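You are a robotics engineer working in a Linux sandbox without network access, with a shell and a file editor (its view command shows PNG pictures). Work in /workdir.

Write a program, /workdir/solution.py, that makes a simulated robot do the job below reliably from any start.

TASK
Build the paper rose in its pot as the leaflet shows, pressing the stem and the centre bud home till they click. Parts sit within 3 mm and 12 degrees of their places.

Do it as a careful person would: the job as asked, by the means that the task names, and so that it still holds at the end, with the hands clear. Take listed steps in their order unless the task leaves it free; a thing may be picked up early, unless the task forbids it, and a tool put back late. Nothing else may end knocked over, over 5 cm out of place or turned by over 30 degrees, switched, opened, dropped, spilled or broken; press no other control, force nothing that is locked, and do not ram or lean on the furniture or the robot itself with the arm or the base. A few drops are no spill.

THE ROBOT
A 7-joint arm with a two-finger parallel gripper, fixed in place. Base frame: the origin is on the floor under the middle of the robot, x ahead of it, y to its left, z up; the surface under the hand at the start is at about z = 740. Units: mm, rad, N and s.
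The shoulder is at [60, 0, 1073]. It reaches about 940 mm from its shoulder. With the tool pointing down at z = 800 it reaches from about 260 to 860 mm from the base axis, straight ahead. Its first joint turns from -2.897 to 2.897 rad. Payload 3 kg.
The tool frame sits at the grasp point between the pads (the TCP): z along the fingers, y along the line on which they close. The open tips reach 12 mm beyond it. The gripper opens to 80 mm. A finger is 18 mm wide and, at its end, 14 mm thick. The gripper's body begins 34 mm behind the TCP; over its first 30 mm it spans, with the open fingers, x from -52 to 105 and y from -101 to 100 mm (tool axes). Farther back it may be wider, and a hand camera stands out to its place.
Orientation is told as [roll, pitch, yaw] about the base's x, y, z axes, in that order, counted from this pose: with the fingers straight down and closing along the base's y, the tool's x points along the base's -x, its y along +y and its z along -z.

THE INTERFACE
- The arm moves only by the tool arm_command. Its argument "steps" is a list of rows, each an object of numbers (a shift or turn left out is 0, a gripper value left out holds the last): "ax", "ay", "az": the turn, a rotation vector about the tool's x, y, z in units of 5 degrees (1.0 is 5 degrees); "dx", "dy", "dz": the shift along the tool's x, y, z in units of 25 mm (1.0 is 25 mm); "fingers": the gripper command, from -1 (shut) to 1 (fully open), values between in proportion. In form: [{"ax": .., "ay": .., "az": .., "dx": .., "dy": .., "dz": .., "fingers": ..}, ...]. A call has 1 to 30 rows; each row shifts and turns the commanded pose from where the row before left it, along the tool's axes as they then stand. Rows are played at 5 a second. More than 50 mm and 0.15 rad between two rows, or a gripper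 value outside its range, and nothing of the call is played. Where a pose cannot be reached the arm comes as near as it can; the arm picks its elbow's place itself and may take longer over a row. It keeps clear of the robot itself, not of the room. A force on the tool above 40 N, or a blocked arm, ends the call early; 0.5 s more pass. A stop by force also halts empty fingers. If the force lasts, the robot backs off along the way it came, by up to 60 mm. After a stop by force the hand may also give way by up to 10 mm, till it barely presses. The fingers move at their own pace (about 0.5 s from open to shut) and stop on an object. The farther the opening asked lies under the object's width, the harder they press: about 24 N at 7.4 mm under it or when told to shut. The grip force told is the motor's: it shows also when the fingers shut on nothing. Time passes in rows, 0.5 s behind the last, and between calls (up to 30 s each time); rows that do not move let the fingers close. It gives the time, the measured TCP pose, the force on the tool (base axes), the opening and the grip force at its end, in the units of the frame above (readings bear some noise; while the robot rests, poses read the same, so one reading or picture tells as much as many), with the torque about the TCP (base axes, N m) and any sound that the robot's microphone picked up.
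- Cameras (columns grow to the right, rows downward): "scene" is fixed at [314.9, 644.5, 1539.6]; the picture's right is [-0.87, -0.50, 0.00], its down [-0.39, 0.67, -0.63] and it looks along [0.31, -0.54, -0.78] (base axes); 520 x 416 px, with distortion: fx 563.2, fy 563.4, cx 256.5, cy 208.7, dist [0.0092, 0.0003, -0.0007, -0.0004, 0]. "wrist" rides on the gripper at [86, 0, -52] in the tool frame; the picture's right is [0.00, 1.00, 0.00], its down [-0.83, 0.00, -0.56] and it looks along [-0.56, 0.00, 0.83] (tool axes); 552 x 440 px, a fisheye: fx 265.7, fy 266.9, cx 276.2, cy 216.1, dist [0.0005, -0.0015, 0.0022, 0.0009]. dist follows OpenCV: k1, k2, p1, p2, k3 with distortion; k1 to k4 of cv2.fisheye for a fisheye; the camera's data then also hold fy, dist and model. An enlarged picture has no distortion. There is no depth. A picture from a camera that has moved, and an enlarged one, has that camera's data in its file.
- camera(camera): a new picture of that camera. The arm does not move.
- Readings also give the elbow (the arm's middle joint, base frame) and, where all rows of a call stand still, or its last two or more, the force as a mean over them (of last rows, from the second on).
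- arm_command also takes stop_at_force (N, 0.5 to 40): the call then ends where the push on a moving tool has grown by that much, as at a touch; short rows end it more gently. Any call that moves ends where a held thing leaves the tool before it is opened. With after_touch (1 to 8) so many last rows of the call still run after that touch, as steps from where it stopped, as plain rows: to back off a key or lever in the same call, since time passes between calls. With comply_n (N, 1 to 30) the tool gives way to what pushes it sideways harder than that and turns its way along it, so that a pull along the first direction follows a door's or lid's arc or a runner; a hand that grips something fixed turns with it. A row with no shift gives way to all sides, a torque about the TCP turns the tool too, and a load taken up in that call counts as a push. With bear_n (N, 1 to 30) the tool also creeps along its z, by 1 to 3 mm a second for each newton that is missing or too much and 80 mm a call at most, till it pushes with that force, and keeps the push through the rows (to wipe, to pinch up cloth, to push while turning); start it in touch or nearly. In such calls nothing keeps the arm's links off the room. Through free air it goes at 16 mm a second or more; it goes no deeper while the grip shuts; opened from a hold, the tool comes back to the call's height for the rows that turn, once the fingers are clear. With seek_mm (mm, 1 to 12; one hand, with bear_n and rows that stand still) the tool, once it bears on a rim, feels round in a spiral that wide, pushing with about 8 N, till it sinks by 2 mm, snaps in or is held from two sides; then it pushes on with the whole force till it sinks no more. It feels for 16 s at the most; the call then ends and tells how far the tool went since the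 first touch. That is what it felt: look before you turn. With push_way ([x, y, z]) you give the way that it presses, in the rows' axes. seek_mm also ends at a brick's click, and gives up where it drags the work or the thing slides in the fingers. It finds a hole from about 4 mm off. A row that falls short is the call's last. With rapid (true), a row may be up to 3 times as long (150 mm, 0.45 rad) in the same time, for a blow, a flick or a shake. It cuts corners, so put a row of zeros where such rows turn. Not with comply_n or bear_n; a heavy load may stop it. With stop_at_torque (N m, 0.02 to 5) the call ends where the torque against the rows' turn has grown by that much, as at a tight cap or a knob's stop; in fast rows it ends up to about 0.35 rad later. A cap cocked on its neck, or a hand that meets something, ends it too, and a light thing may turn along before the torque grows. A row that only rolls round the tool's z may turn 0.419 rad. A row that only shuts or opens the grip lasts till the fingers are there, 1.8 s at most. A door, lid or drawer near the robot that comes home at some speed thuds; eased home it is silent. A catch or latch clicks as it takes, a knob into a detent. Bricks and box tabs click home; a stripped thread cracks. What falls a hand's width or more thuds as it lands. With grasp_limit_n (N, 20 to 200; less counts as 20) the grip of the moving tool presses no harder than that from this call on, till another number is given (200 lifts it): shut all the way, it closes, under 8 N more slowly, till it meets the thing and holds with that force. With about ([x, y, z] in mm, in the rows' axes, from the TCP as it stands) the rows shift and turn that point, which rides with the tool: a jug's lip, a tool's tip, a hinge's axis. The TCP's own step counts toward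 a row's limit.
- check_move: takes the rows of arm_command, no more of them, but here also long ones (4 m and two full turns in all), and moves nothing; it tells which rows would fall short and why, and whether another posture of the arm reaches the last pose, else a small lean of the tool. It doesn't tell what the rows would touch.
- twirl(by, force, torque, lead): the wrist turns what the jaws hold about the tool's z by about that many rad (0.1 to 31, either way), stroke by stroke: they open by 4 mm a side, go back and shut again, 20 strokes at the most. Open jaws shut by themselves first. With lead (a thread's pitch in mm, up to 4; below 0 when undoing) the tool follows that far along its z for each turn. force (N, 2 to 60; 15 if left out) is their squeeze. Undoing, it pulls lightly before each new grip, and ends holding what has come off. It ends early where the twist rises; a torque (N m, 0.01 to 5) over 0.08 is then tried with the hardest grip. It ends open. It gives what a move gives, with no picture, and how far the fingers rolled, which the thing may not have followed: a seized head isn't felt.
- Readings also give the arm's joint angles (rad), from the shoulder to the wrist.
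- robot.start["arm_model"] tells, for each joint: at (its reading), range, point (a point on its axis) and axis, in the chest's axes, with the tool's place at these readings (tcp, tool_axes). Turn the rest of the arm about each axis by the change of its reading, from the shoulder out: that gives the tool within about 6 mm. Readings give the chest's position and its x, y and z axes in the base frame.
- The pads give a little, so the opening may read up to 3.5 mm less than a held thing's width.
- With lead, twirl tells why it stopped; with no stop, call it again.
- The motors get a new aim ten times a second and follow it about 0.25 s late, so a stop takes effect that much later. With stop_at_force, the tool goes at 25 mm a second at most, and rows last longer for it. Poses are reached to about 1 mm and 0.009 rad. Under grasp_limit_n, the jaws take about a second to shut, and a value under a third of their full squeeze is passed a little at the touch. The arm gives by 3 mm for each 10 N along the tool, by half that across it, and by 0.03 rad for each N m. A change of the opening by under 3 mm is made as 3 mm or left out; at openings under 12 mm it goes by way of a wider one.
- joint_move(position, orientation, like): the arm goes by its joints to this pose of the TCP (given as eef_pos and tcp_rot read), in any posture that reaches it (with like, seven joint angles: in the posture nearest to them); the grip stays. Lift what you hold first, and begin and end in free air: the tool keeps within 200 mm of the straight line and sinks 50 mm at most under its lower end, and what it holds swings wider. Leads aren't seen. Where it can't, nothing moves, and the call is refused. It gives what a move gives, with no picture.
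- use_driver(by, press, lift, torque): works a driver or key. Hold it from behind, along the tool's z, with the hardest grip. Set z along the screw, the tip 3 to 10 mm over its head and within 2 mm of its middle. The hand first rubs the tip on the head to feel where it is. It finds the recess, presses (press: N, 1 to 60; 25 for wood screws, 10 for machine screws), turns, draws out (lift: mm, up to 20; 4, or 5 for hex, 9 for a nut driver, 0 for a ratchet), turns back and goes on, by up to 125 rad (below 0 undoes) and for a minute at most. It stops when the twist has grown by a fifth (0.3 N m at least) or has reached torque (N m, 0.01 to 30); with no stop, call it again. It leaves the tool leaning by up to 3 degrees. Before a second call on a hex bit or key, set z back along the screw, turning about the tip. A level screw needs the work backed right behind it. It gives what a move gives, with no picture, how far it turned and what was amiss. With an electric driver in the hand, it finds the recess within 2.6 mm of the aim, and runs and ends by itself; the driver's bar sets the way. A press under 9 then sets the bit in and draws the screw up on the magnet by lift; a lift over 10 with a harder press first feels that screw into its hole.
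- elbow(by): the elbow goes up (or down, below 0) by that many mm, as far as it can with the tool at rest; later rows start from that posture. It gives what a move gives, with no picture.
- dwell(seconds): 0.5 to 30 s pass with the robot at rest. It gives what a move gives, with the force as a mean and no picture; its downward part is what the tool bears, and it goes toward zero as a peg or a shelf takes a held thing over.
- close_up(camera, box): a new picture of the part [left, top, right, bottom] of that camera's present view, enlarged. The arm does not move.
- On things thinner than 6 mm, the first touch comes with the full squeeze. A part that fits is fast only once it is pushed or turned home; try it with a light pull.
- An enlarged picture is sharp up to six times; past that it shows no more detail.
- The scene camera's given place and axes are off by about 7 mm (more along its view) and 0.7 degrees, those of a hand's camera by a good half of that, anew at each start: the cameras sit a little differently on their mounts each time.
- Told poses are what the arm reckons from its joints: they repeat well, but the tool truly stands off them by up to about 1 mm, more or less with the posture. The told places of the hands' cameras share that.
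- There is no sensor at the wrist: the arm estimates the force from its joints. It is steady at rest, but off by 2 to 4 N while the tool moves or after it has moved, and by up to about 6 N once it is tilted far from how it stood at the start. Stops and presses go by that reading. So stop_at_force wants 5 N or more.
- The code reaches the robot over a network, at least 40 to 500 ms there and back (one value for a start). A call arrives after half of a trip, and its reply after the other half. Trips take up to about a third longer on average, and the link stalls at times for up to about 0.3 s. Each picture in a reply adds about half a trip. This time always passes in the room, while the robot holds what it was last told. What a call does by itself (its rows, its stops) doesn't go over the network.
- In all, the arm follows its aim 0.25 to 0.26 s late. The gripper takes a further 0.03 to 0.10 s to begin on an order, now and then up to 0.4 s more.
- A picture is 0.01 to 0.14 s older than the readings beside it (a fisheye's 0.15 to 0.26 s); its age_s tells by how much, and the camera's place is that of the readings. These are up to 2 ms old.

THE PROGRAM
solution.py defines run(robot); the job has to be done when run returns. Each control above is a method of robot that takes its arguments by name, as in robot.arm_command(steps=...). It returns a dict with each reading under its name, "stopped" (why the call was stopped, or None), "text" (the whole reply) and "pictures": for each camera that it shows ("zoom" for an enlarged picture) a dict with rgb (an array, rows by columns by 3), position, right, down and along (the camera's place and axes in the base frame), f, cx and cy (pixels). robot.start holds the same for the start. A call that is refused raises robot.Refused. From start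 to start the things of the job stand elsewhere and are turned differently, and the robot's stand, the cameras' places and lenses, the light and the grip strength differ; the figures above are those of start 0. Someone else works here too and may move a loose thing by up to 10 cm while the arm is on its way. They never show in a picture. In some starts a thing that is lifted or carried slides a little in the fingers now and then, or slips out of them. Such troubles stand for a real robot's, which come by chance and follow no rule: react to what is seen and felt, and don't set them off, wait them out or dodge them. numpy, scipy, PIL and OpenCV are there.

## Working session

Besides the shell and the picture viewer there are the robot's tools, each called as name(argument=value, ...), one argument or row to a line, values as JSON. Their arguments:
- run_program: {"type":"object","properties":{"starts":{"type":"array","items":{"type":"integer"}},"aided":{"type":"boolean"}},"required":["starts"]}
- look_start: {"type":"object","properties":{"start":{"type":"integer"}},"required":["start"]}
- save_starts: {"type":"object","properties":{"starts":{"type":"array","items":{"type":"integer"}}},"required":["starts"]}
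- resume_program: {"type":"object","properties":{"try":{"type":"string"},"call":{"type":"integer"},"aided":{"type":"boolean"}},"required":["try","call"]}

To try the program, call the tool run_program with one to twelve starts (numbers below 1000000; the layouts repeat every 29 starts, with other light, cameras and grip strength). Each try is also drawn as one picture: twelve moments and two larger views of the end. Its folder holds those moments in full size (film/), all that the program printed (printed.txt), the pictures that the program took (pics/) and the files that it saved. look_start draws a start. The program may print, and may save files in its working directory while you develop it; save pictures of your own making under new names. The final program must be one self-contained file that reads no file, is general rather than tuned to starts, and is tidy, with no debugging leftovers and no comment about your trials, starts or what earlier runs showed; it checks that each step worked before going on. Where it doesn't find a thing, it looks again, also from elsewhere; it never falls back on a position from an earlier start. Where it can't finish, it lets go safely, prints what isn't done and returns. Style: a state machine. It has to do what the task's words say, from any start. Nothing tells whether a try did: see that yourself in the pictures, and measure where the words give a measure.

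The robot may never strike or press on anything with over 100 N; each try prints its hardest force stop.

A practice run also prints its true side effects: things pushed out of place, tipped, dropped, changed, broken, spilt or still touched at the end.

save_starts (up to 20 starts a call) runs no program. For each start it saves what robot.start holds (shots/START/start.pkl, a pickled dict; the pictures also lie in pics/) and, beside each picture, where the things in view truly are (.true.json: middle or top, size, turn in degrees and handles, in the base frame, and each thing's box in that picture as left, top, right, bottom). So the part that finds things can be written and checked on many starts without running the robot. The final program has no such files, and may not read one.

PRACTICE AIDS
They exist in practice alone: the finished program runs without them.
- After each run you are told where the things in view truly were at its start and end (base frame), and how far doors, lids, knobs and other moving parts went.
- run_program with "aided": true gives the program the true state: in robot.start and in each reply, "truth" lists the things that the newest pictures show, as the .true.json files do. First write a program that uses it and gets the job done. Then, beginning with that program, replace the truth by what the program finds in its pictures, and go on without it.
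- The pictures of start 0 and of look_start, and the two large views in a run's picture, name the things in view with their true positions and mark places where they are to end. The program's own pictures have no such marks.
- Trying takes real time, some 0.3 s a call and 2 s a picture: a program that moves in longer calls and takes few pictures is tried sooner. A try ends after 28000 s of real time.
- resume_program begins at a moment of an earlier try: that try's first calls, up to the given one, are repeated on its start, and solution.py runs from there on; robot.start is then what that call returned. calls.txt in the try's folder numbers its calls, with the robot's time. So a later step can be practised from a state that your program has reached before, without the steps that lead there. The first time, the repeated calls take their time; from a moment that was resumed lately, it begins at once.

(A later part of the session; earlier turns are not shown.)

```bash
cd /workdir; cat src/m6_build.py
```

```text
# ---------------------------------------------------------------- the state machine

CLEAR, HOVER = 28, 4         # heights over the stem's tip at which a part is measured and lined up
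SEARCH = [(0.3, 0), (1.4, 0), (-0.8, 0), (0.3, 1.1), (0.3, -1.1), (2.5, 0), (-1.9, 0), (1.6, 1.3), (-1, -1.3),
          (1.6, -1.3), (-1, 1.3)]       # where a part is tried on in turn: towards the camera, and across
TRIES_FOR_A_PART, TRIES_IN_ALL = 14, 45


class Builder:
    """Each state is a method that does one step, checks it and returns the next state."""

    def __init__(self, robot):
        self.robot = robot
        self.arm = Arm(robot)
        self.eye = Eye(self.arm)
        self.site = Site(pose())
        self.pilot = Pilot(self.arm, self.eye, self.site)
        self.planner = Planner(self.arm, self.eye, self.site)
        self.calibrated = self.bud_seen = False
        self.part = STEM            # the part being dealt with
        self.grip = None            # the grip chosen for it
        self.closed_on = 0.0        # the opening at which the fingers stopped on it
        self.hold = None            # its pose in the tool frame while it is held
        self.left = pose()          # the pose in which a part last left the hand
        self.misjudged = None       # the error with which pictures give that pose
        self.good_fit = 0.0         # the quality of fit that shows that it has not shifted
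        self.goal = None            # the pose in which it begins to go on
        self.presses = 0            # how often it has been pressed since it went on
        self.released = set()       # the parts that have been let go over their places
        self.setbacks = []          # the part that was due at each setback
        self.put_aside = []         # the part at each time that one was put down, pushed or turned
        self.not_found = []         # (part, place) where a close look did not find that part

    def run(self):
        state = self.find_board
        while state:
            try:
                state = state()
            except (Setback, self.robot.Refused, ValueError, LookupError, cv2.error) as trouble:
                print(f"{self.part.name}: {trouble}")
                if state in (self.give_up, self.finish):
                    break
                self.setbacks.append(self.due())
                state = self.give_up if self.is_hopeless() else self.recover
        missing = [part.name for part in PARTS if part not in self.site.placed]
        print("Not done: " + ", ".join(missing) if missing else "The rose is built.")

    def is_hopeless(self):
        tries = self.setbacks + self.put_aside
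        return tries.count(self.due()) > TRIES_FOR_A_PART or len(tries) > TRIES_IN_ALL

    def due(self):
        return next((part for part in PARTS if part not in self.site.placed), None)

    # ------------------------------------------------------------ finding things

    def find_board(self):
        height = TABLE_TOP + BOARD_THICKNESS
        views = [View(self.robot.camera(camera="scene")["pictures"]["scene"])]
        if len(self.setbacks) % 2 and not self.calibrated:
            views = []
            for way in yawed(rad([-40, 10, 60])):
                self.arm.move(pose(way @ HAND_DOWN, way @ [440, 0, height + 380]))
                views.append(self.eye.wide())
        board = board_from_afar(views, height)
        if board is None:
            raise Setback("the board is not in sight")
        self.site.set_board(board)
        self.site.trace_board(self.overviews())
        self.site.loose = {} if self.site.placed else {STEM: self.site.board @ pose(place=HOLDER_ON_BOARD)}
        return self.calibrate

    def overviews(self, y=-60):
        places = [-220, 0, 220]
        if self.site.on_board(self.arm.tool[:3, 3])[0] > 0:
            places.reverse()
        return [self.pilot.overview(x, y) for x in places]

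    def calibrate(self):
        """Finds the pot and the camera's true place on the hand from views of the pot from several sides."""
        site, pot, views = self.site, self.site.pot[:3, 3], []
        for turns, distance, columns in (([90, 70, 110, -110], 190, [-25, 25]), ([-30, -15, 0], 190, [-25, 25]),
                                         ([-15, 0], 340, [0])):
            rotations = tool_rotations(outward_leans(pot, [0, 10, 20]), bearing(pot) + rad(turns))
            views += self.pilot.look(pot, 62, self.pilot.viewpoints(pot, rotations, [-12], [distance], columns))
        views = [view.behind(site.rose((POT,))) for view in views] if site.placed else views
        fits = {depth: Fit(POT, site.pot, [view.moved_to(view.told @ pose(place=depth * UP)) for view in views],
                           [8, 8, 0.3, 1e-3, 1e-3, 1e-4], 0, 14, [3, 3, 6, 0.006, 0.006, 0.006],
                           (None, None, 8, 6, 4, 3, 2, 2)) for depth in (0, 4, -4, 8, -8)}
        depth = max(fits, key=lambda depth: fits[depth].quality)
        if fits[depth].quality < 0.45:
            raise Setback("the pot is not where it seemed to be")
        self.eye.correction = pose(place=depth * UP) @ fits[depth].correction
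        site.set_board(shifted(site.board, (fits[depth].frame[:3, 3] - pot) * [1, 1, 0]))
        self.calibrated = True
        return self.survey

    def survey(self):
        """Tells from wide pictures which part lies where, looking farther afield while one is missing."""
        site, views = self.site, []
        in_holder = STEM not in site.placed and sum(part is STEM for part, _ in self.not_found) % 4 == 0
        wanted = [part for part in PARTS if part not in site.placed and not (part is STEM and in_holder)]
        for y in (-60, -300):
            views += self.overviews(y)
            blobs = site.survey(views)
            cost = np.full((len(wanted), len(blobs) + len(wanted)), 12.0)
            for (i, part), (j, blob) in product(enumerate(wanted), enumerate(blobs)):
                misses = sum(other is part and norm(place - blob.place) < 25 for other, place in self.not_found)
                cost[i, j] = blob.mismatch(part) + 3 * misses
            pairs = linear_sum_assignment(cost)
            site.loose = {wanted[i]: blobs[j].frame(wanted[i], site.board) for i, j in zip(*pairs) if j < len(blobs)}
            if (cost[pairs] < 7).all():
                break
        if in_holder:
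            site.loose[STEM] = site.board @ pose(place=HOLDER_ON_BOARD)
        site.map_clutter()
        return self.choose

    def choose(self):
        """Takes the parts in the leaflet's order, but sees early whether the rose would shut the bud in."""
        if self.due() is None:
            return self.finish
        self.part = self.due()
        if self.part in LAYERS and self.part in self.site.loose and self.site.is_on_stem(self.site.loose[self.part]):
            return self.verify
        if self.part is SPRIG and BUD in self.site.loose and not self.bud_seen:
            self.part, self.bud_seen = BUD, True
        return self.locate

    def locate(self):
        """Measures the part's pose in two enlarged pictures."""
        part, site = self.part, self.site
        missed = part not in site.loose or any(other is part for other, _ in self.not_found)
        if missed and part in self.released and self.setbacks.count(part) % 2:
            return self.verify
        guess = site.loose.get(part, pose(turn([0, rad(90) * (part is STEM), 0]), site.pot[:3, 3]))
        target = place_of(guess, part.shape.middle)
        turned = rad(25) * (self.setbacks.count(self.due()) % 3 - 1 if self.setbacks else 0)
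        self.not_found.append((part, target))
        if part is STEM and tilt_of(guess) < 0.2:
            views = self.pilot.look_twice(place_of(guess, 85 * UP), 28, turned)
            fit = Fit(STEM_TIP, guess, views, [3, 3, 1, 0.02, 0.02, 1e-4], STEM_LENGTH, 8)
        else:
            views = self.pilot.look_twice(target, part.shape.radius + 12, turned)
            fit = pose_on_table(part, views, site.tint, target, site.levels(target, part.shape.radius))
        if fit is None or fit.quality < 0.5:
            raise Setback("it is not where it was expected")
        self.not_found.pop()
        site.loose[part] = site.rested(part, self.foot_first(fit.frame) if part is STEM else fit.frame)
        if part is SPRIG and site.is_on_stem(fit.frame):
            return self.verify
        if part is not self.due() and Planner(self.arm, self.eye, site.before_last()).grips(part, site.loose[part]):
            return self.choose
        return self.reach

    def foot_first(self, frame):
        """The stem's ends look alike: its foot is the lower one, or the one nearer to where the foot left the hand."""
        ends = frame, frame @ pose(turn([np.pi, 0, 0]), STEM_LENGTH * UP)
        return min(ends, key=lambda end: norm((end - self.left)[:2, 3]) + 2 * end[2, 3])

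    # ------------------------------------------------------------ picking up

    def reach(self):
        """Brings the open hand to the part and makes sure that the part is still there."""
        part, frame = self.part, self.site.loose[self.part]
        for self.grip in self.planner.grips(part, frame)[:12]:
            tool = frame @ self.grip.tool
            self.arm.set_opening(self.grip.width + GAPE)
            if self.pilot.travel(tool @ pose(place=-APPROACH * UP), then=[tool, shifted(tool, 45 * UP)]):
                break
        else:
            return self.sweep
        view = self.eye.zoom(place_of(frame, part.shape.middle), part.shape.radius + 8)
        fit = Fit(part.shape, frame, [view], [2, 2, 0.7, 0.03, 0.03, 0.1], part.grip[2], 3)
        if fit.quality < 0.4:
            raise Setback("it has moved")
        self.site.loose[part] = fit.frame
        return self.grasp

    def sweep(self):
        """Pushes a part that cannot be gripped where it lies out into the open."""
        part, arm, frame = self.part, self.arm, self.site.loose[self.part]
        if self.site.is_on_stem(frame) or (part is STEM and tilt_of(frame) < 0.2):
            raise Setback("no grip is in reach")
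        arm.set_opening(0)
        for start, end in self.planner.sweeps(part, frame)[:12]:
            if self.pilot.travel(shifted(start, 35 * UP), then=[start, end]):
                break
        else:
            raise Setback("it can neither be gripped nor pushed into the open")
        if not arm.feel(start, 8, 3):
            arm.feel(end, 8, 3)
        self.rise()
        self.put_aside.append(part)
        return self.give_up if self.is_hopeless() else self.survey

    def grasp(self):
        part, arm, site = self.part, self.arm, self.site
        frame = site.loose[part]
        tool = pose(arm.aim[:3, :3], (frame @ self.grip.tool)[:3, 3])
        arm.move_exactly(tool @ pose(place=-22 * UP))
        if arm.feel(arm.aim @ pose(place=22 * UP), 8, 3):
            raise Setback("the hand met something on its way to the grip")
        arm.set_opening(self.grip.width - part.pinch, grasp_limit_n=20)
        arm.settle()
        if not (arm.is_holding() and self.grip.width - 8 < arm.width < self.grip.width + 3):
            arm.set_opening(self.grip.width + GAPE)
            raise Setback("the fingers did not close on it as they should")
        self.closed_on = arm.width
        self.set_hold(inv(arm.tool) @ site.loose.pop(part))
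        self.gauge_hold()
        arm.move(shifted(arm.aim, (site.mouth()[2] - frame[2, 3] + 15 if site.is_on_stem(frame) else 45) * UP), 15)
        return self.inspect

    def set_hold(self, hold):
        if hold is None and self.hold is not None:
            self.left = self.arm.tool @ self.hold
        self.hold = hold
        self.pilot.load = np.zeros((0, 3)) if hold is None else carried(hold, self.part.shape.points[::5])

    def gauge_hold(self):
        """One picture tells a part's distance poorly, so its error is noted while the part still lies where it was."""
        self.misjudged = np.zeros(3)
        frame, quality = self.fit_hold()
        self.good_fit = np.clip(quality - 0.07, self.part.clear_fit, 0.85)
        seen, known = [place_of(hold, self.part.shape.middle) for hold in (frame, self.hold)]
        ray = (seen - self.eye.mount[:3, 3]) / norm(seen - self.eye.mount[:3, 3])
        if quality > 0.55 and norm(seen - known) < 4:
            self.misjudged = 0.8 * ray * (ray @ (seen - known))

    def fit_hold(self, *changes):
        """The held part's pose and the quality of its fit. Unless the fit is good at once, the part is also tried
        as changed in the hand: slid down (mm), pitched between the pads and turned on its axis (degrees)."""
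        part, pads, best = self.part, pose(place=7 * UP), None
        view = self.eye.zoom(place_of(self.arm.tool @ self.hold, part.shape.middle), part.shape.radius + 10)
        view = view.behind(self.site.rose()).moved_to(self.eye.mount)
        for slide, pitch, yaw in ((0, 0, 0),) + changes:
            guess = pads @ pose(turn([0, rad(pitch), 0])) @ inv(pads) @ self.hold @ pose(yawed(rad(yaw)))
            guess = shifted(guess, self.misjudged - slide * self.arm.tool[2, :3])
            fit = Fit(part.shape, guess, [view], [2, 1.5, 2, 0.06, 0.12, 0.1], part.grip[2])
            if best is None and fit.quality > self.good_fit and part is not STEM:
                return shifted(fit.frame, -self.misjudged), fit.quality
            best = fit if best is None or fit.quality > best.quality + 0.02 else best
        return shifted(best.frame, -self.misjudged), best.quality

    def measure_hold(self):
        slides = (0, 4, 8, 13) if self.part is STEM else (0, 6)
        yaws = (0, -16, 16) if self.part.period else (0,)
        frame, quality = self.fit_hold(*product(slides, (0, -9, 9, -19, 19, -31, 31, -45, 45), yaws))
        if quality < 0.5:
            raise Setback("it cannot be made out in the hand")
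        self.set_hold(frame)

    def inspect(self):
        """Measures how the part sits in the hand, and sees whether it can go on like that."""
        self.measure_hold()
        slipping = self.arm.width < self.closed_on - 1.4
        if slipping or self.part is not self.due() or self.planner.end_on(self.part, inv(self.hold)) > END_ON:
            return self.put_down
        return self.aim

    def put_down(self):
        """Sets the part on a free spot, from which it can be taken in a better way."""
        for tool in self.planner.put_downs(self.part, self.hold)[:10]:
            if self.pilot.travel(shifted(tool, 35 * UP), then=[tool]):
                break
        else:
            raise Setback("there is no spot to put it down")
        self.arm.feel(shifted(tool, -0.5 * UP), 6, 2)
        self.site.loose[self.part] = self.let_go(WIDE_GAPE)
        self.put_aside.append(self.part)
        return self.give_up if self.is_hopeless() else self.choose

    def let_go(self, gape=GAPE):
        """Opens the fingers and rises clear; returns the pose in which the part was left."""
        self.arm.set_opening(self.grip.width + gape)
        self.set_hold(None)
        self.rise()
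        return self.left

    def rise(self):
        """Goes straight up till the hand and its load are clear of what is under them."""
        tools = shifted(self.arm.aim, np.outer(np.arange(30, 131, 10), UP))
        room = Room(self.site)
        clear = room.gap(tools, self.pilot.points(), room.wide) > 15
        self.arm.move(tools[np.argmax(np.r_[clear[:-1], True])], 15)

    # ------------------------------------------------------------ putting on

    def aim(self):
        """Measures where the stem's tip, or the hole in the pot, is with the hand turned as it will be there."""
        part, site = self.part, self.site
        tools, cost = self.planner.mountings(part, inv(self.hold)[None])
        for tool in tools[0, ranked(cost[0])[:5]]:
            if self.planner.depth(part, tool) >= 3 and self.pilot.route(shifted(tool, CLEAR * UP), Room(site)):
                break
        else:
            return self.put_down
        radius = 62 if part is STEM else 40 if tool_tilt(tool) > rad(30) else 22
        views = self.pilot.look_like(site.mouth(), radius, tool)
        views = [view.behind(part.shape.mesh_at(view.camera @ inv(self.eye.mount) @ self.hold)) for view in views]
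        if part is STEM:
            guess = site.pot
            fit = Fit(POT, guess, views, [3, 3, 0.5, 1e-3, 1e-3, 1e-4], 0)
        else:
            guess = site.placed[STEM]
            fit = Fit(STEM_TIP, guess, [view.behind(site.rose((STEM,))) for view in views],
                      [2, 2, 0.5, 1e-3, 1e-3, 1e-4], STEM_LENGTH, 3)
            if fit.quality < 0.45:
                guess = site.pot
                rose = site.rose()
                fit = Fit(Shape([(carried(inv(guess), rose[0]), rose[1])]), guess, views,
                          [2, 2, 0.7, 1e-3, 1e-3, 1e-4], STEM_TOP, 3)
        if fit.quality < 0.35:
            raise Setback("the place where it goes on cannot be made out")
        self.goal = shifted(tool @ self.hold, (fit.frame - guess)[:3, 3])
        return self.thread

    def thread(self):
        """Lowers the part on to the stem, or the stem into the pot, trying a little aside where it misses."""
        part, arm = self.part, self.arm
        sight = (self.goal @ inv(self.hold) @ self.eye.mount)[:3, 3] - self.goal[:3, 3]
        for offset in SEARCH:
            goal = shifted(self.goal, yawed(bearing(sight)) @ (*offset, 0) * (2 if part is STEM else 1))
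            if not self.pilot.travel(shifted(goal @ inv(self.hold), CLEAR * UP)):
                raise Setback("there is no way to the pot")
            self.measure_hold()
            tool = goal @ inv(self.hold)
            depth = self.planner.depth(part, tool)
            if depth < 2.5 or angle_between(tool, arm.aim) > rad(15):
                raise Setback("it has shifted in the hand")
            arm.move(shifted(tool, CLEAR * UP))
            arm.clicked = False
            if not arm.feel(shifted(tool, (HOVER + 2) * UP), 8, 5):
                arm.move_exactly(shifted(tool, HOVER * UP))
                arm.feel(shifted(arm.aim, -(HOVER + min(depth, 8)) * UP), 6)
            sunk = goal[2, 3] - (arm.tool @ self.hold)[2, 3]
            if sunk > min(depth - 1, 2.6) and self.is_on(goal):
                arm.feel(shifted(arm.aim, -(depth - sunk) * UP), 6, 3)
                return self.push_stem if part is STEM else self.release
            arm.move(shifted(arm.aim, (sunk + CLEAR) * UP), 15)
        raise Setback("it does not go on")

    def is_on(self, goal):
        """Whether the part has sunk with the hand, rather than given way in the fingers."""
        frame, quality = self.fit_hold()
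        sunk = goal[2, 3] - (self.arm.tool @ frame)[2, 3]
        return quality < 0.45 or (sunk > 1.5 and angle_between(frame, self.hold) < rad(6))

    def push_stem(self):
        if not self.arm.clicked:
            self.arm.feel(shifted(self.arm.aim, -10 * UP), 20)
        return self.release

    def release(self):
        """Lets the part go. The calyx is pushed on to its seat first, so that its sepals cannot cling to a finger."""
        part, site, arm = self.part, self.site, self.arm
        high = (arm.tool @ self.hold)[2, 3] - site.home(part)[2, 3]
        if part is CALYX and high < 4:
            arm.feel(shifted(arm.aim, -(high + 4) * UP), 10)
        site.loose[part], self.presses = self.let_go(), 0
        self.released.add(part)
        return self.press if part is STEM and not arm.clicked else self.verify

    def press(self):
        """Pushes the stem or the bud home with the shut fingertips; the height at which they stop tells if it is."""
        part, site, arm = self.part, self.site, self.arm
        home = place_of(site.home(part), (STEM_LENGTH if part is STEM else BUD_LENGTH) * UP) + 12 * UP
        site.loose[part] = shifted(site.home(part), 4 * UP)
        self.presses += 1
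        arm.set_opening(0)
        for rotation in tool_rotations(outward_leans(home, [0, 8]), bearing(home) + rad([0, 90])):
            if self.pilot.travel(pose(rotation, home + 30 * UP), then=[pose(rotation, home)]):
                break
        else:
            raise Setback("it cannot be reached to press it")
        arm.move(pose(rotation, home + 16 * UP))
        for force in (12, 22, 30):
            arm.feel(pose(rotation, home - 8 * UP), force)
            high = arm.tool[2, 3] - home[2]
            arm.move(shifted(arm.aim, 5 * UP))
            if arm.clicked or high < -3:
                break
        arm.move(pose(rotation, home + 30 * UP))
        if part is STEM:
            return self.verify
        del site.loose[part]
        if not (arm.clicked and -3 < high < 2):
            raise Setback("it has not clicked home")
        site.placed[part] = site.home(part)
        return self.choose

    def verify(self):
        """Looks whether the part is in its seat; if it is on but not seated, it is taken again."""
        part, site = self.part, self.site
        if part is BUD:
            return self.review
        fit = self.fit_on_rose(part, site.loose.pop(part, site.home(part)))
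        home = site.home(part)
        if fit.quality < 0.45:
            raise Setback("it is not to be seen in its place")
        high = fit.frame[2, 3] - home[2, 3]
        if part is STEM and high < 5 and not self.arm.clicked and self.presses < 2:
            return self.press
        seated = high < (1 if part is STEM and not self.arm.clicked else 2.2)
        if seated and difference(part, home, fit.frame) < rad(7 if part is SPRIG else 9):
            site.placed[part] = fit.frame
            return self.choose
        site.loose[part] = fit.frame
        if high < 2.2 and part is not STEM and part is not CALYX:
            self.put_aside.append(part)
            return self.give_up if self.is_hopeless() else self.nudge if part is SPRIG else self.twist
        return self.reach

    def review(self):
        """Makes sure that the last layer is still in its seat before the bud is pressed; else the bud comes off."""
        site, last = self.site, LAYERS[-1]
        site.loose[BUD] = shifted(site.home(BUD), 4 * UP)
        fit = self.fit_on_rose(last, site.placed.pop(last))
        if fit.quality < 0.4:
            return self.reach
        site.placed[last] = fit.frame
        return self.press

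    def nudge(self):
        """Turns the sprig on the stem till its leaves point the right way."""
        arm, site = self.arm, self.site
        arm.set_opening(0)
        for arc in self.planner.nudges(site.loose[SPRIG]):
            if self.pilot.travel(shifted(arc[0], 35 * UP), then=arc[::3]):
                break
        else:
            raise Setback("its leaves cannot be reached to turn it")
        if arm.feel(arc[0], 8, 4) or arm.follow(arc, stop_at_force=12):
            raise Setback("it cannot be turned")
        arm.settle()
        arm.follow(arc[-2:-6:-1])
        arm.move(shifted(arm.aim, 35 * UP))
        site.loose[SPRIG] = site.home(SPRIG)
        return self.verify

    def twist(self):
        """Turns a seated layer by its petals' tops, which stand a little over the rim of the layer round it.
        Other layers may turn along, so all are looked at again."""
        part, arm, site = self.part, self.arm, self.site
        arm.set_opening(part.width + GAPE)
        for start, end in self.planner.twists(part, site.loose[part]):
            if self.pilot.travel(shifted(start, 30 * UP), then=[start, end]):
                break
        else:
            raise Setback("it cannot be reached to turn it")
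        arm.move_exactly(shifted(start, 8 * UP))
        if arm.feel(shifted(arm.aim, (start[2, 3] - arm.tool[2, 3]) * UP), 6):
            arm.move(shifted(arm.aim, UP))
        arm.set_opening(part.width - part.pinch, grasp_limit_n=20)
        arm.move(shifted(arm.aim, 6 * UP), 3)
        arm.settle()
        arm.follow(pose(between(start, end)[:, :3, :3], arm.aim[:3, 3]))
        arm.feel(shifted(arm.aim, -4.5 * UP), 6, 2)
        arm.set_opening(part.width + GAPE)
        self.rise()
        site.loose[part] = site.home(part)
        site.loose.update({other: site.placed.pop(other) for other in LAYERS if other in site.placed})
        return self.choose

    def fit_on_rose(self, part, left):
        """The fit of the part on the stem, or of the stem in the pot, where it was left in about that pose."""
        site = self.site
        home = site.home(part)
        target = place_of(home, (STEM_LENGTH - 5) * UP if part is STEM else part.shape.middle)
        upright = pose(yawed(bearing(target)) @ HAND_DOWN, target)
        views = self.pilot.look_like(target, 30 if part is STEM else part.shape.radius + 12, upright)
        others = [other.shape.mesh_at(frame) for other, frame in site.loose.items() if site.is_on_stem(frame)]
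        views = [view.behind(joined([site.rose()] + others)) for view in views]
        yaws = lean_and_yaw(left[:3, :3])[1] + np.arange(0, max(part.period - 0.01, 0.01), rad(12))
        fits = []
        for high in (0, 4, 9, 16):
            for guess in pose(yawed(yaws), home[:3, 3] + high * UP):
                if part is STEM:
                    fits.append(Fit(STEM_TIP, guess, views, [2, 2, 3, 0.02, 0.02, 1e-4], STEM_LENGTH))
                else:
                    fits.append(Fit(part.shape, guess, views, [1, 1, 3, 0.06, 0.06, 0.15], 0, 3))
            if max(fit.quality for fit in fits) > 0.68:
                break
        return max(fits, key=lambda fit: fit.quality)

    # ------------------------------------------------------------ setbacks and endings

    def recover(self):
        """Gets clear, sees whether the part is still in the hand, and goes on from there."""
        self.arm.settle()
        self.arm.aim = self.arm.tool.copy()
        if not self.calibrated:
            return self.find_board
        if self.arm.width < 3:
            self.set_hold(None)
        self.rise()
        if self.hold is None:
            return self.survey if self.setbacks.count(self.due()) % 3 else self.find_board
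        if not self.arm.is_holding():
            return self.shed
        return self.put_down if self.setbacks.count(self.due()) % 3 == 0 else self.inspect

    def shed(self):
        """Opens the hand low over a free spot, in case a part that has slipped still hangs between the fingers."""
        tools = self.planner.put_downs(self.part, self.hold)[:10]
        self.set_hold(None)
        for tool in tools:
            if self.pilot.travel(shifted(tool, 35 * UP)):
                break
        self.let_go(WIDE_GAPE)
        return self.survey

    def give_up(self):
        """Sets down what the hand holds: on a free spot, or failing that straight below."""
        self.recover()
        if self.hold is not None:
            try:
                self.put_down()
            except (Setback, self.robot.Refused):
                self.arm.feel(shifted(self.arm.aim, (TABLE_TOP - self.arm.aim[2, 3]) * UP), 6, 5)
                self.let_go()
        return self.finish

    def finish(self):
        """Leaves the open hand well clear of the rose."""
        self.arm.move(shifted(self.arm.aim, 50 * UP))
        self.arm.set_opening(80)


def run(robot):
    Builder(robot).run()
```

```bash
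cd /workdir; cat src/m5_plan.py
```

```text
# ---------------------------------------------------------------- ways and viewpoints

def tool_rotations(leans, yaws):
    """Tool rotations for every lean (level turn vector) and yaw."""
    return (turn(leans)[:, None] @ yawed(np.asarray(yaws)) @ HAND_DOWN).reshape(-1, 3, 3)


def outward_leans(point, degrees):
    """Leans that point the fingers away from the robot, or towards it if below 0."""
    return np.outer(rad(degrees), yawed(bearing(point)) @ [0, -1, 0])


class Pilot:
    """Takes the hand from place to place and to viewpoints without touching anything."""

    def __init__(self, arm, eye, site):
        self.arm, self.eye, self.site = arm, eye, site
        self.load = np.zeros((0, 3))

    def points(self):
        return np.r_[hand_points(self.arm.width), self.load]

    def route(self, goal, room):
        """A clear way to the goal, or None: the waypoints up, the posture to swing to, and the waypoints down
        from there. A short way runs straight, with no swing."""
        arm, points = self.arm, self.points()
        level, ends = self.site.board[2, 3], np.stack([arm.aim, goal])
        least = min(room.gap(ends, points, room.tight).min(), 3) - 1
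        (posture,), (strain,) = arm.postures(goal[None])
        if np.isinf(strain):
            return None
        if abs(posture - arm.joints).max() < 0.7 and room.gap(between(*ends, 10), points, room.wide).min() > 10:
            return [], None, [goal]
        top = ends[:, 2, 3].max()
        for height, inward in ((top, 0), (top + 35, 0), (level + 190, 0), (level + 240, 0), (level + 240, 80),
                               (level + 330, 140)):
            over = shifted(ends, np.outer(np.maximum(height - ends[:, 2, 3], 0), UP))
            near = shifted(over, -inward * yawed(bearing(over[:, :3, 3]))[..., 0])
            legs = [np.r_[between(a, b, 10), between(b, c, 10)] for a, b, c in zip(ends, over, near)]
            if room.gap(np.concatenate(legs), points, room.tight).min() < least:
                continue
            (first, _), (last, strain) = arm.postures(near[:1], arm.joints), arm.postures(legs[1][::-3], posture)
            across = arm.kinematics(np.linspace(first[0], last[0], 60))[0]
            if (np.isfinite(np.r_[strain, arm.strain(legs[0][::-3])]).all()
                    and room.gap(across, points, room.wide).min() > 15):
                return [over[0], near[0]], last[0], [near[1], over[1], goal]
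        return None

    def path(self, waypoints):
        """The rows' poses through the waypoints, with a pause at each corner."""
        legs = [np.r_[between(a, b, 30 if len(self.load) else 42), b[None]]
                for a, b in zip([self.arm.aim] + waypoints, waypoints) if not np.allclose(a, b, atol=1e-3)]
        return np.concatenate(legs + [np.zeros((0, 4, 4))])

    def travel(self, goal, then=(), room=None):
        """Goes to the goal if it, and the poses that are to follow, can be reached; tells whether it did."""
        way = self.route(goal, room or Room(self.site))
        if way is None:
            return False
        up, posture, down = way
        if up:
            self.arm.follow(self.path(up))
            try:
                self.arm.swing(down[0], posture)
            except self.arm.robot.Refused:
                return False
        if not self.arm.can_follow(self.path(down + list(then))):
            return False
        self.arm.follow(self.path(down))
        return True

    def viewpoints(self, target, rotations, rows, distances, columns):
        """Tool poses that put the target at those angles of the picture: one group for each choice of
        rotation, row and distance, and in it one pose for each column."""
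        mount = self.eye.mount
        row, distance, column = np.meshgrid(rad(rows), distances, rad(columns), indexing="ij")
        rays = np.stack([np.sin(column), np.cos(column) * np.sin(row), np.cos(column) * np.cos(row)], -1)
        in_tool = carried(mount, (rays * distance[..., None]).reshape(-1, 3))
        tools = pose(rotations[:, None], target - in_tool @ flipped(rotations))
        return tools.reshape(-1, len(columns), 4, 4)

    def look(self, target, radius, groups, steep=rad(70), above=None, cost=0.0):
        """Takes pictures of the target from the best group of viewpoints; wide ones if there is no radius."""
        room, flat = Room(self.site), groups.reshape(-1, 4, 4)
        rays = (flat @ self.eye.mount)[:, :3, 3] - target
        elevation = np.arcsin(rays[:, 2] / norm(rays, axis=1))
        cost = (np.repeat(cost + np.zeros(len(groups)), groups.shape[1]) + 40 * abs(elevation - steep)
                + 10 * tool_tilt(flat) + 0.08 * norm(rays, axis=1)
                + 5 * abs(tool_coordinates(flat)[:, 6] - tool_coordinates(self.arm.aim)[6]))
        cost += np.where(room.gap(flat, self.points(), room.wide) > 8, 0, np.inf)
        if above is not None:
            cost += 60 * self.hidden(room, target, rays, radius, above)
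        clear = np.isfinite(cost)
        cost[clear] += self.arm.strain(flat[clear])
        cost = cost.reshape(len(groups), -1).mean(1)
        for _ in range(12):
            if np.isinf(cost.min()):
                break
            group, views = groups[cost.argmin()], []
            for tool in sorted(group, key=lambda frame: norm(frame[:3, 3] - self.arm.aim[:3, 3])):
                if not self.travel(tool, room=room):
                    break
                views.append(self.eye.zoom(target, radius) if radius else self.eye.wide())
            else:
                return views
            cost[cost.argmin()] = np.inf
            cost += 15 * (angle_between(groups[:, 0], group[0]) < 0.01)
        raise Setback("no viewpoint is in reach")

    def hidden(self, room, target, rays, radius, above):
        """The share of a disc round the target that things taller than `above` hide along each ray."""
        disc = target + np.r_[[[0, 0, 0]], yawed(np.arange(6) * np.pi / 3)[..., 0] * radius * 0.5]
        points = disc[:, None] + rays[:, None, None] * np.linspace(0.02, 0.9, 50)[:, None]
        local = carried(inv(self.site.board), points)
        tops = room.tight[self.site.cells(local)]
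        return ((tops > local[..., 2]) & (tops > above - self.site.board[2, 3])).any(2).mean(1)

    def overview(self, x, y):
        """A wide picture from high over that place of the board."""
        target = place_of(self.site.board, (x, y, 0))
        yaw = bearing(self.site.board[:3, 1])
        rotations = tool_rotations(outward_leans(target, [-15, -8, 0, 10, 20]), [yaw])
        return self.look(target, None, self.viewpoints(target, rotations, [-15], [350], [0]), rad(90))[0]

    def look_twice(self, target, radius, turned=0.0):
        """Two enlarged pictures of a thing on the table from either side of it."""
        yaws = bearing(target) + turned + rad([0, 45, -45, 90, -90, 135, 180])
        rotations = tool_rotations(outward_leans(target, [0, 15, 30]), yaws)
        groups = self.viewpoints(target, rotations, [-20, -8], [160, 200, 250], [-22, 22])
        return self.look(target, radius, groups, above=target[2] + 25)

    def look_like(self, target, radius, tool):
        """Two enlarged pictures with the hand turned much like that pose, so that the errors of both cancel."""
        lean, yaw = tool_coordinates(tool)[3:6], tool_coordinates(tool)[6]
        leans = np.r_[np.outer([1, 0.65, 0.3], lean), lean / 2 + outward_leans(target, [15])]
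        rotations = tool_rotations(leans, yaw + rad([0, 35, -35]))
        groups = np.concatenate([self.viewpoints(target, rotations, [2, -14, -30], [135, 165, 210], columns)
                                 for columns in ([-20, 20], [-36, 0], [0, 36])])
        askew = np.repeat([0, 6, 6], len(groups) // 3)
        return self.look(target, radius, groups, cost=60 * angle_between(groups[:, 0], tool) + askew)


# ---------------------------------------------------------------- grips

GAPE, WIDE_GAPE = 8, 24     # how much wider than a grip the fingers open: as a rule, and over a free spot
APPROACH = 40               # the length of the straight way in to a grip
SWEEP = 70                  # how far a part is pushed to get it into the open
END_ON = 0.88               # see Planner.end_on
FINGER_CORNERS = [(x * side, 0, z) for x, z in ((9, 12), (10.5, -7), (10.5, -30)) for side in (-1, 1)]


@dataclass
class Grip:
    tool: np.ndarray        # the tool's pose in the part's frame
    width: float
    cost: float


def box_gaps(tools, points, boxes):
    """For each tool pose, the least distance of the points from boxes that ride on the tool."""
    low, high = np.array(boxes, np.float32).transpose(1, 0, 2)[:, :, None]
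    gaps = []
    for frame in inv(tools):
        local = carried(frame, points).astype(np.float32)
        gaps.append((np.maximum(np.maximum(low - local, local - high), 0) ** 2).sum(-1).min())
    return np.sqrt(gaps)


def ranked(cost):
    """The indices of the finite costs, the lowest first."""
    return np.argsort(cost)[:np.isfinite(cost).sum()]


def yaw_error(part, home, frame):
    return wrapped(lean_and_yaw(home[:3, :3].T @ frame[:3, :3])[1], part.period)


def all_grips(part, frame, spot, endwise):
    """Poses of the tool in the part's frame for all ways to grip it at a spot, how poor each is, and a
    number that alike grips share. An endwise grip closes along the part's axis."""
    if part is CALYX:
        turns = np.arange(5) * FIFTH        # by the tips of two sepals
    elif part in LAYERS:
        turns = rad(np.arange(0, 180, 12))
    else:
        turns = rad(np.arange(0, 1 if endwise else 180, 15)) + (bearing(frame[2]) if tilt_of(frame) > 0.2 else 0)
    grid = np.meshgrid(turns, rad(np.arange(-180, 180, 5)), [0, np.pi], np.arange(-6, 7, 2.0),
                       np.arange(1, 10.1, 1.0), indexing="ij")
    turned, pitch, flip, aside, ahead = (values.ravel() for values in grid)
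    rotations = turn([rad(90) * endwise, 0, 0]) @ turn(np.outer(pitch, [0, 1, 0])) @ HAND_DOWN @ yawed(flip)
    grips = pose(yawed(turned)) @ pose(rotations, spot) @ pose(place=-np.c_[aside, 0 * aside, ahead])
    cost = 15 / (9 - abs(aside)) + 15 / (12 - ahead) + 15 * endwise + 8 * abs(aside) * (spot[0] > 0)
    cost += 2 * (tool_tilt(grips) / rad(30)) ** 2 + 2 * (tool_tilt(frame @ grips) / rad(25)) ** 2
    if part in LAYERS:
        cost += 30 * abs(wrapped(turned, FIFTH / 2))
    return grips, cost, np.arange(len(grips)) // grid[0][0, 0, 0].size * 2 + (ahead > 9)


def restings(part, hold, width):
    """Tool poses, pitched in steps, that set a held part on a level floor at the origin, and how poor each is for
    the next grip: it is best upright, and failing that lying. To get a part off its head, it may fall a little."""
    tools = pose(turn(np.outer(rad(np.arange(-60, 61, 5)), [0, 1, 0])) @ HAND_DOWN)
    frames = tools @ hold
    feet = place_of(frames, part.shape.middle)
    feet[:, 2] = carried(frames, part.shape.corners)[..., 2].min(1)
    body, fingers = [carried(tools, np.concatenate([list(product(*zip(*box))) for box in boxes]))[..., 2].min(1)
                     for boxes in (HAND_BOXES, finger_boxes(width))]
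    fall = np.maximum(feet[:, 2] - np.minimum(body - 5, fingers), 0)
    tilt = tilt_of(frames)
    if part.period:
        cost = 80 * tilt + 300 * np.maximum(tilt - rad(75 if part is CALYX else 95), 0)
    else:
        lying = 80 * abs(tilt - rad(90)) + 25
        cost = lying if part is STEM else np.minimum(80 * tilt, lying)
    cost += 5 * tool_tilt(tools) + np.where(fall < 15, 1.5 * fall, np.inf)
    return shifted(tools, fall[:, None] * UP - feet), cost


class Planner:
    """Chooses how to grip a part, how to hold it over the stem, and where to put it down."""

    def __init__(self, arm, eye, site):
        self.arm, self.eye, self.site = arm, eye, site

    def end_on(self, part, grips):
        """How nearly the camera looks along a held round part (a cosine); from there its tilt cannot be told."""
        sight = place_of(grips, self.eye.mount[:3, 3]) - part.grip
        return sight[..., 2] / norm(sight, axis=-1) * (not part.period)

    def picks(self, part, frame, spot, width, threading=False, endwise=False):
        """The grips at a spot that are clear and in reach where the part lies, the best first."""
        grips, cost, kind = all_grips(part, frame, spot, endwise)
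        keep = tool_tilt(frame @ grips) < rad(56)
        if threading:
            spare = carried(grips, FINGER_CORNERS)[..., 2].min(1) - part.floor
            keep &= (spare > -0.01) & (tool_tilt(grips) < rad(101))
            cost += (part is BUD) * 8 / (abs(spare) + 1.5)
        grips, cost, kind = grips[keep], cost[keep], kind[keep]
        cost += threading * 4 * (tool_tilt(grips) / rad(50)) ** 4
        if threading:
            end_on = self.end_on(part, grips)
            cost += np.where(end_on < END_ON - 0.04, 100 * np.maximum(end_on - 0.7, 0), np.inf)

        room, fingers = Room(self.site, (part, STEM)), finger_boxes(width + GAPE)
        tips = surface_points(fingers[::2] + finger_boxes(width)[::2], 5)
        gaps = room.gap(frame @ grips, tips[tips[:, 2] > 5], room.tight)
        cost += np.where(gaps > 0.6, 4 / np.maximum(gaps, 0.6), np.inf)
        clear = np.flatnonzero(np.isfinite(cost))
        cost[clear[room.gap(frame @ grips[clear], BODY_EDGES, room.tight) < 1.5]] = np.inf
        own = part.shape.points[:700]
        best = {}
        for index in ranked(cost):
            if kind[index] not in best and len(best) < 300:
                if box_gaps(grips[index][None], own, HAND_BOXES + fingers + finger_boxes(width + 2.5))[0] > 0.5:
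                    best[kind[index]] = index
        grips, cost = grips[list(best.values())], cost[list(best.values())]

        tools = frame @ grips
        for back in (0, 10, 20, APPROACH):
            ways = tools @ pose(place=-back * UP)
            gaps = room.gap(ways, BODY_POINTS, room.tight)
            cost += np.where(gaps > 1.5, 30 / np.maximum(gaps, 1.5), np.inf)
            cost[room.gap(ways, surface_points(fingers, 3.7), room.tight) < 0.3] = np.inf
            if part is not STEM:
                stem = carried(self.site.stem(), np.outer(np.arange(STEM_LENGTH + 1), UP))
                cost[box_gaps(ways, stem, HAND_BOXES + fingers) < 7] = np.inf
        cost += 0.3 * np.maximum(20 - room.gap(tools, BODY_POINTS, room.wide), 0)
        cost += np.maximum(self.arm.strain(tools), self.arm.strain(shifted(tools, 45 * UP)))
        return [Grip(grips[index], width, cost[index]) for index in ranked(cost)]

    def mountings(self, part, grips):
        """For each grip, the tool's poses with the part at the mouth in each of its turns, and their costs.
        The sprig may go on turned wrongly, as it can be pushed round afterwards."""
        yaws = rad(np.arange(0, 360, 18))
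        wrong = abs(wrapped(yaws, part.period or yaws[1])) > 0.01
        if part is not SPRIG:
            yaws, wrong = yaws[~wrong], wrong[~wrong]
        tools = pose(self.site.pot[:3, :3] @ yawed(yaws + part.phase), self.site.mouth()) @ grips[:, None]
        flat, room = tools.reshape(-1, 4, 4), Room(self.site, (STEM,))
        low = shifted(flat, -(22 if part is STEM else 8) * UP)
        cost = np.where(room.gap(low, BODY_POINTS, room.tight) > 5, 0, np.inf)
        cost += 0.2 * np.maximum(25 - room.gap(low, BODY_POINTS, room.wide), 0)
        clear = np.isfinite(cost)
        cost[clear] += np.max([self.arm.strain(shifted(flat[clear], rise * UP)) for rise in (-10, 60)], 0)
        cost += 1.5 * abs(tool_coordinates(flat)[:, 6] - bearing(flat[:, :3, 3]))
        return tools, cost.reshape(tools.shape[:2]) + 30 * wrong

    def grips(self, part, frame):
        """Grips with which the part can go straight on to the stem, the best first; else any that lift it."""
        grips = self.picks(part, frame, part.grip, part.width, threading=True)[:80]
        if grips:
            cost = [grip.cost for grip in grips] + self.mountings(part, np.array([g.tool for g in grips]))[1].min(1)
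            grips = [grips[index] for index in ranked(cost)]
        if grips:
            return grips
        spots = [(part.grip, part.width)] + [(height * UP, width) for height, width in part.lifts]
        grips = [grip for spot, width in spots for grip in self.picks(part, frame, spot, width)]
        if part is BUD:
            grips += self.picks(part, frame, part.shape.middle, 32, endwise=True)
        return sorted(grips, key=lambda grip: grip.cost + restings(part, inv(grip.tool), grip.width)[1].min())

    def depth(self, part, tool):
        """How far the tool can sink from that pose at the mouth before the hand comes near the rose."""
        depths = np.arange(0, self.site.mouth()[2] - self.site.home(part)[2, 3] - (3.4 if part is BUD else 1.5), 0.5)
        tools, room = shifted(tool, -np.outer(depths, UP)), Room(self.site, (STEM,))
        boxes = HAND_BOXES + finger_boxes(part.width - 3) + finger_boxes(part.width + GAPE)
        clear = (box_gaps(tools, self.site.rose_points(), boxes) > 0.6) & (room.gap(tools, BODY_POINTS, room.tight) > 4)
        clear &= np.repeat(np.isfinite(self.arm.strain(tools[::8])), 8)[:len(tools)]
        return depths[max(np.argmin(np.r_[clear, False]) - 1, 0)]

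    def nudges(self, frame):
        """Arcs round the stem on which the shut fingertips push a leaf of the sprig to its place, the best first."""
        home, room = self.site.home(SPRIG), Room(self.site, (STEM, SPRIG))
        error = yaw_error(SPRIG, home, frame)
        turns = np.sign(error) * np.arange(0, abs(error) + rad(20), rad(3))[::-1]
        arcs, cost = [], []
        for leaf_yaw, lean, flip in product((0, np.pi), (25, 33), (0, np.pi)):
            touch = pose(turn([0, rad(lean), 0]) @ HAND_DOWN @ yawed(flip), (28, 26 * np.sign(error), 22))
            arcs.append(home @ pose(yawed(leaf_yaw + turns)) @ touch)
            clear = room.gap(arcs[-1], BODY_POINTS, room.tight).min() > 5
            unbroken = abs(np.diff(tool_coordinates(arcs[-1])[:, 6])).max() < 1
            cost.append(self.arm.strain(arcs[-1]).max() + 0.1 * lean if clear and unbroken else np.inf)
        return [arcs[index] for index in ranked(np.array(cost))]

    def twists(self, part, frame):
        """Tool poses before and after turning a seated layer to its place by the tops of its petals, the best first."""
        home = self.site.home(part)
        yaws = FIFTH / 4 + FIFTH / 2 * np.arange(10)[:, None] + [yaw_error(part, home, frame), 0]
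        tools = pose(home[:3, :3] @ yawed(yaws) @ HAND_DOWN, np.r_[frame[:2, 3], home[2, 3] + 20.5 + 12])
        flat, room = tools.reshape(-1, 4, 4), Room(self.site, PARTS)
        cost = self.arm.strain(flat) + 5 * abs(tool_coordinates(flat)[:, 6] - bearing(flat[:, :3, 3]))
        cost[room.gap(flat, BODY_POINTS, room.wide) < 8] = np.inf
        return tools[ranked(cost.reshape(-1, 2).max(1))]

    def sweeps(self, part, frame):
        """Tool poses before and after a push with the shut fingertips that brings a part into the open,
        the best first."""
        site, room = self.site, Room(self.site, (part,))
        own, middle = carried(frame, part.shape.points[:700]), place_of(frame, part.shape.middle)
        openness = np.minimum(ndimage.distance_transform_edt(room.bare + site.clutter < 10) * CELL, 50)
        openness += np.minimum(site.distances(site.pot[:3, 3]), 150) + 15 * ON_BOARD
        leans = np.r_[[[0, 0, 0]], np.kron(rad([[12], [24], [36]]), yawed(np.arange(8) * np.pi / 4)[..., 0])]
        fingers, pushes, cost = surface_points(finger_boxes(0), 3.7), [], []
        for axes in yawed(rad(np.arange(0, 360, 12))):
            way = axes[:, 0]
            blocked = room.gap(pose(place=np.outer(np.arange(20, SWEEP, 8), way)), own, room.bare).min() < -9
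            merit = openness[site.cells(site.on_board(middle + SWEEP * way))] - 60 * blocked
            for rotation in tool_rotations(leans, bearing(way) + rad(np.arange(0, 360, 45))):
                tips = fingers @ rotation.T
                height = own[:, 2].min() + min(0.6 * np.ptp(own[:, 2]), 10) - tips[:, 2].min()
                tips = tips[tips[:, 2] + height < own[:, 2].max()] @ axes
                marks = np.array([((own - middle) @ way).min() - 3, SWEEP - 10]) - tips[:, 0].max()
                for aside in (-7, 0, 7):
                    places = np.outer(marks, way) + (aside - tips[tips[:, 2].argmin(), 1] / 2) * axes[:, 1]
                    pushes.append(pose(rotation, np.r_[middle[:2], height] + places))
                    cost.append(20 * np.arccos(-rotation[2, 2].clip(-1)) + 2 * abs(aside) - merit)
        pushes, cost = np.array(pushes), np.array(cost)
        for points in (BODY_EDGES, fingers, BODY_POINTS):
            for share in np.linspace(0, 1, 6):
                tools = (1 - share) * pushes[:, 0] + share * pushes[:, 1]
                clear = room.gap(tools, points, room.tight) > 1.5
                pushes, cost = pushes[clear], cost[clear]
        return pushes[ranked(cost + self.arm.strain(pushes.reshape(-1, 4, 4)).reshape(-1, 2).max(1))]

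    def put_downs(self, part, hold):
        """Tool poses that set the held part on a free spot of the board, the best first. A part that is to lie
        points its top at the robot, which suits a slanted grip."""
        room = Room(self.site)
        free = ndimage.distance_transform_edt(room.bare == 0)[::8, ::8] * CELL
        spots = carried(self.site.board, np.stack([MAP_X, MAP_Y, 0 * MAP_X], -1)[::8, ::8])
        merit = np.minimum(free, 45) + 0.1 * np.minimum(self.site.distances(self.site.pot[:3, 3])[::8, ::8], 200)
        merit -= 0.1 * abs(norm(spots[..., :2], axis=-1) - 600)
        spots = spots.reshape(-1, 3)[np.argsort(-merit, axis=None)[:18:3]]
        tools, cost = restings(part, hold, self.arm.width)
        places = pose(yawed(rad(np.arange(0, 360, 30))), spots[:, None]).reshape(-1, 1, 4, 4)
        tools, cost = (places @ tools).reshape(-1, 4, 4), np.tile(cost, len(places))
        frames = tools @ hold
        cost += 10 * (frames[:, :3, 2] * yawed(bearing(frames[:, :3, 3]))[..., 0]).sum(1)
        clear = np.isfinite(cost) & (room.gap(tools, BODY_POINTS, room.tight) > 4)
        clear &= room.gap(tools, surface_points(finger_boxes(self.arm.width + WIDE_GAPE), 5), room.tight) > -0.5
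        return tools[clear][ranked(cost[clear] + self.arm.strain(tools[clear]))]
```

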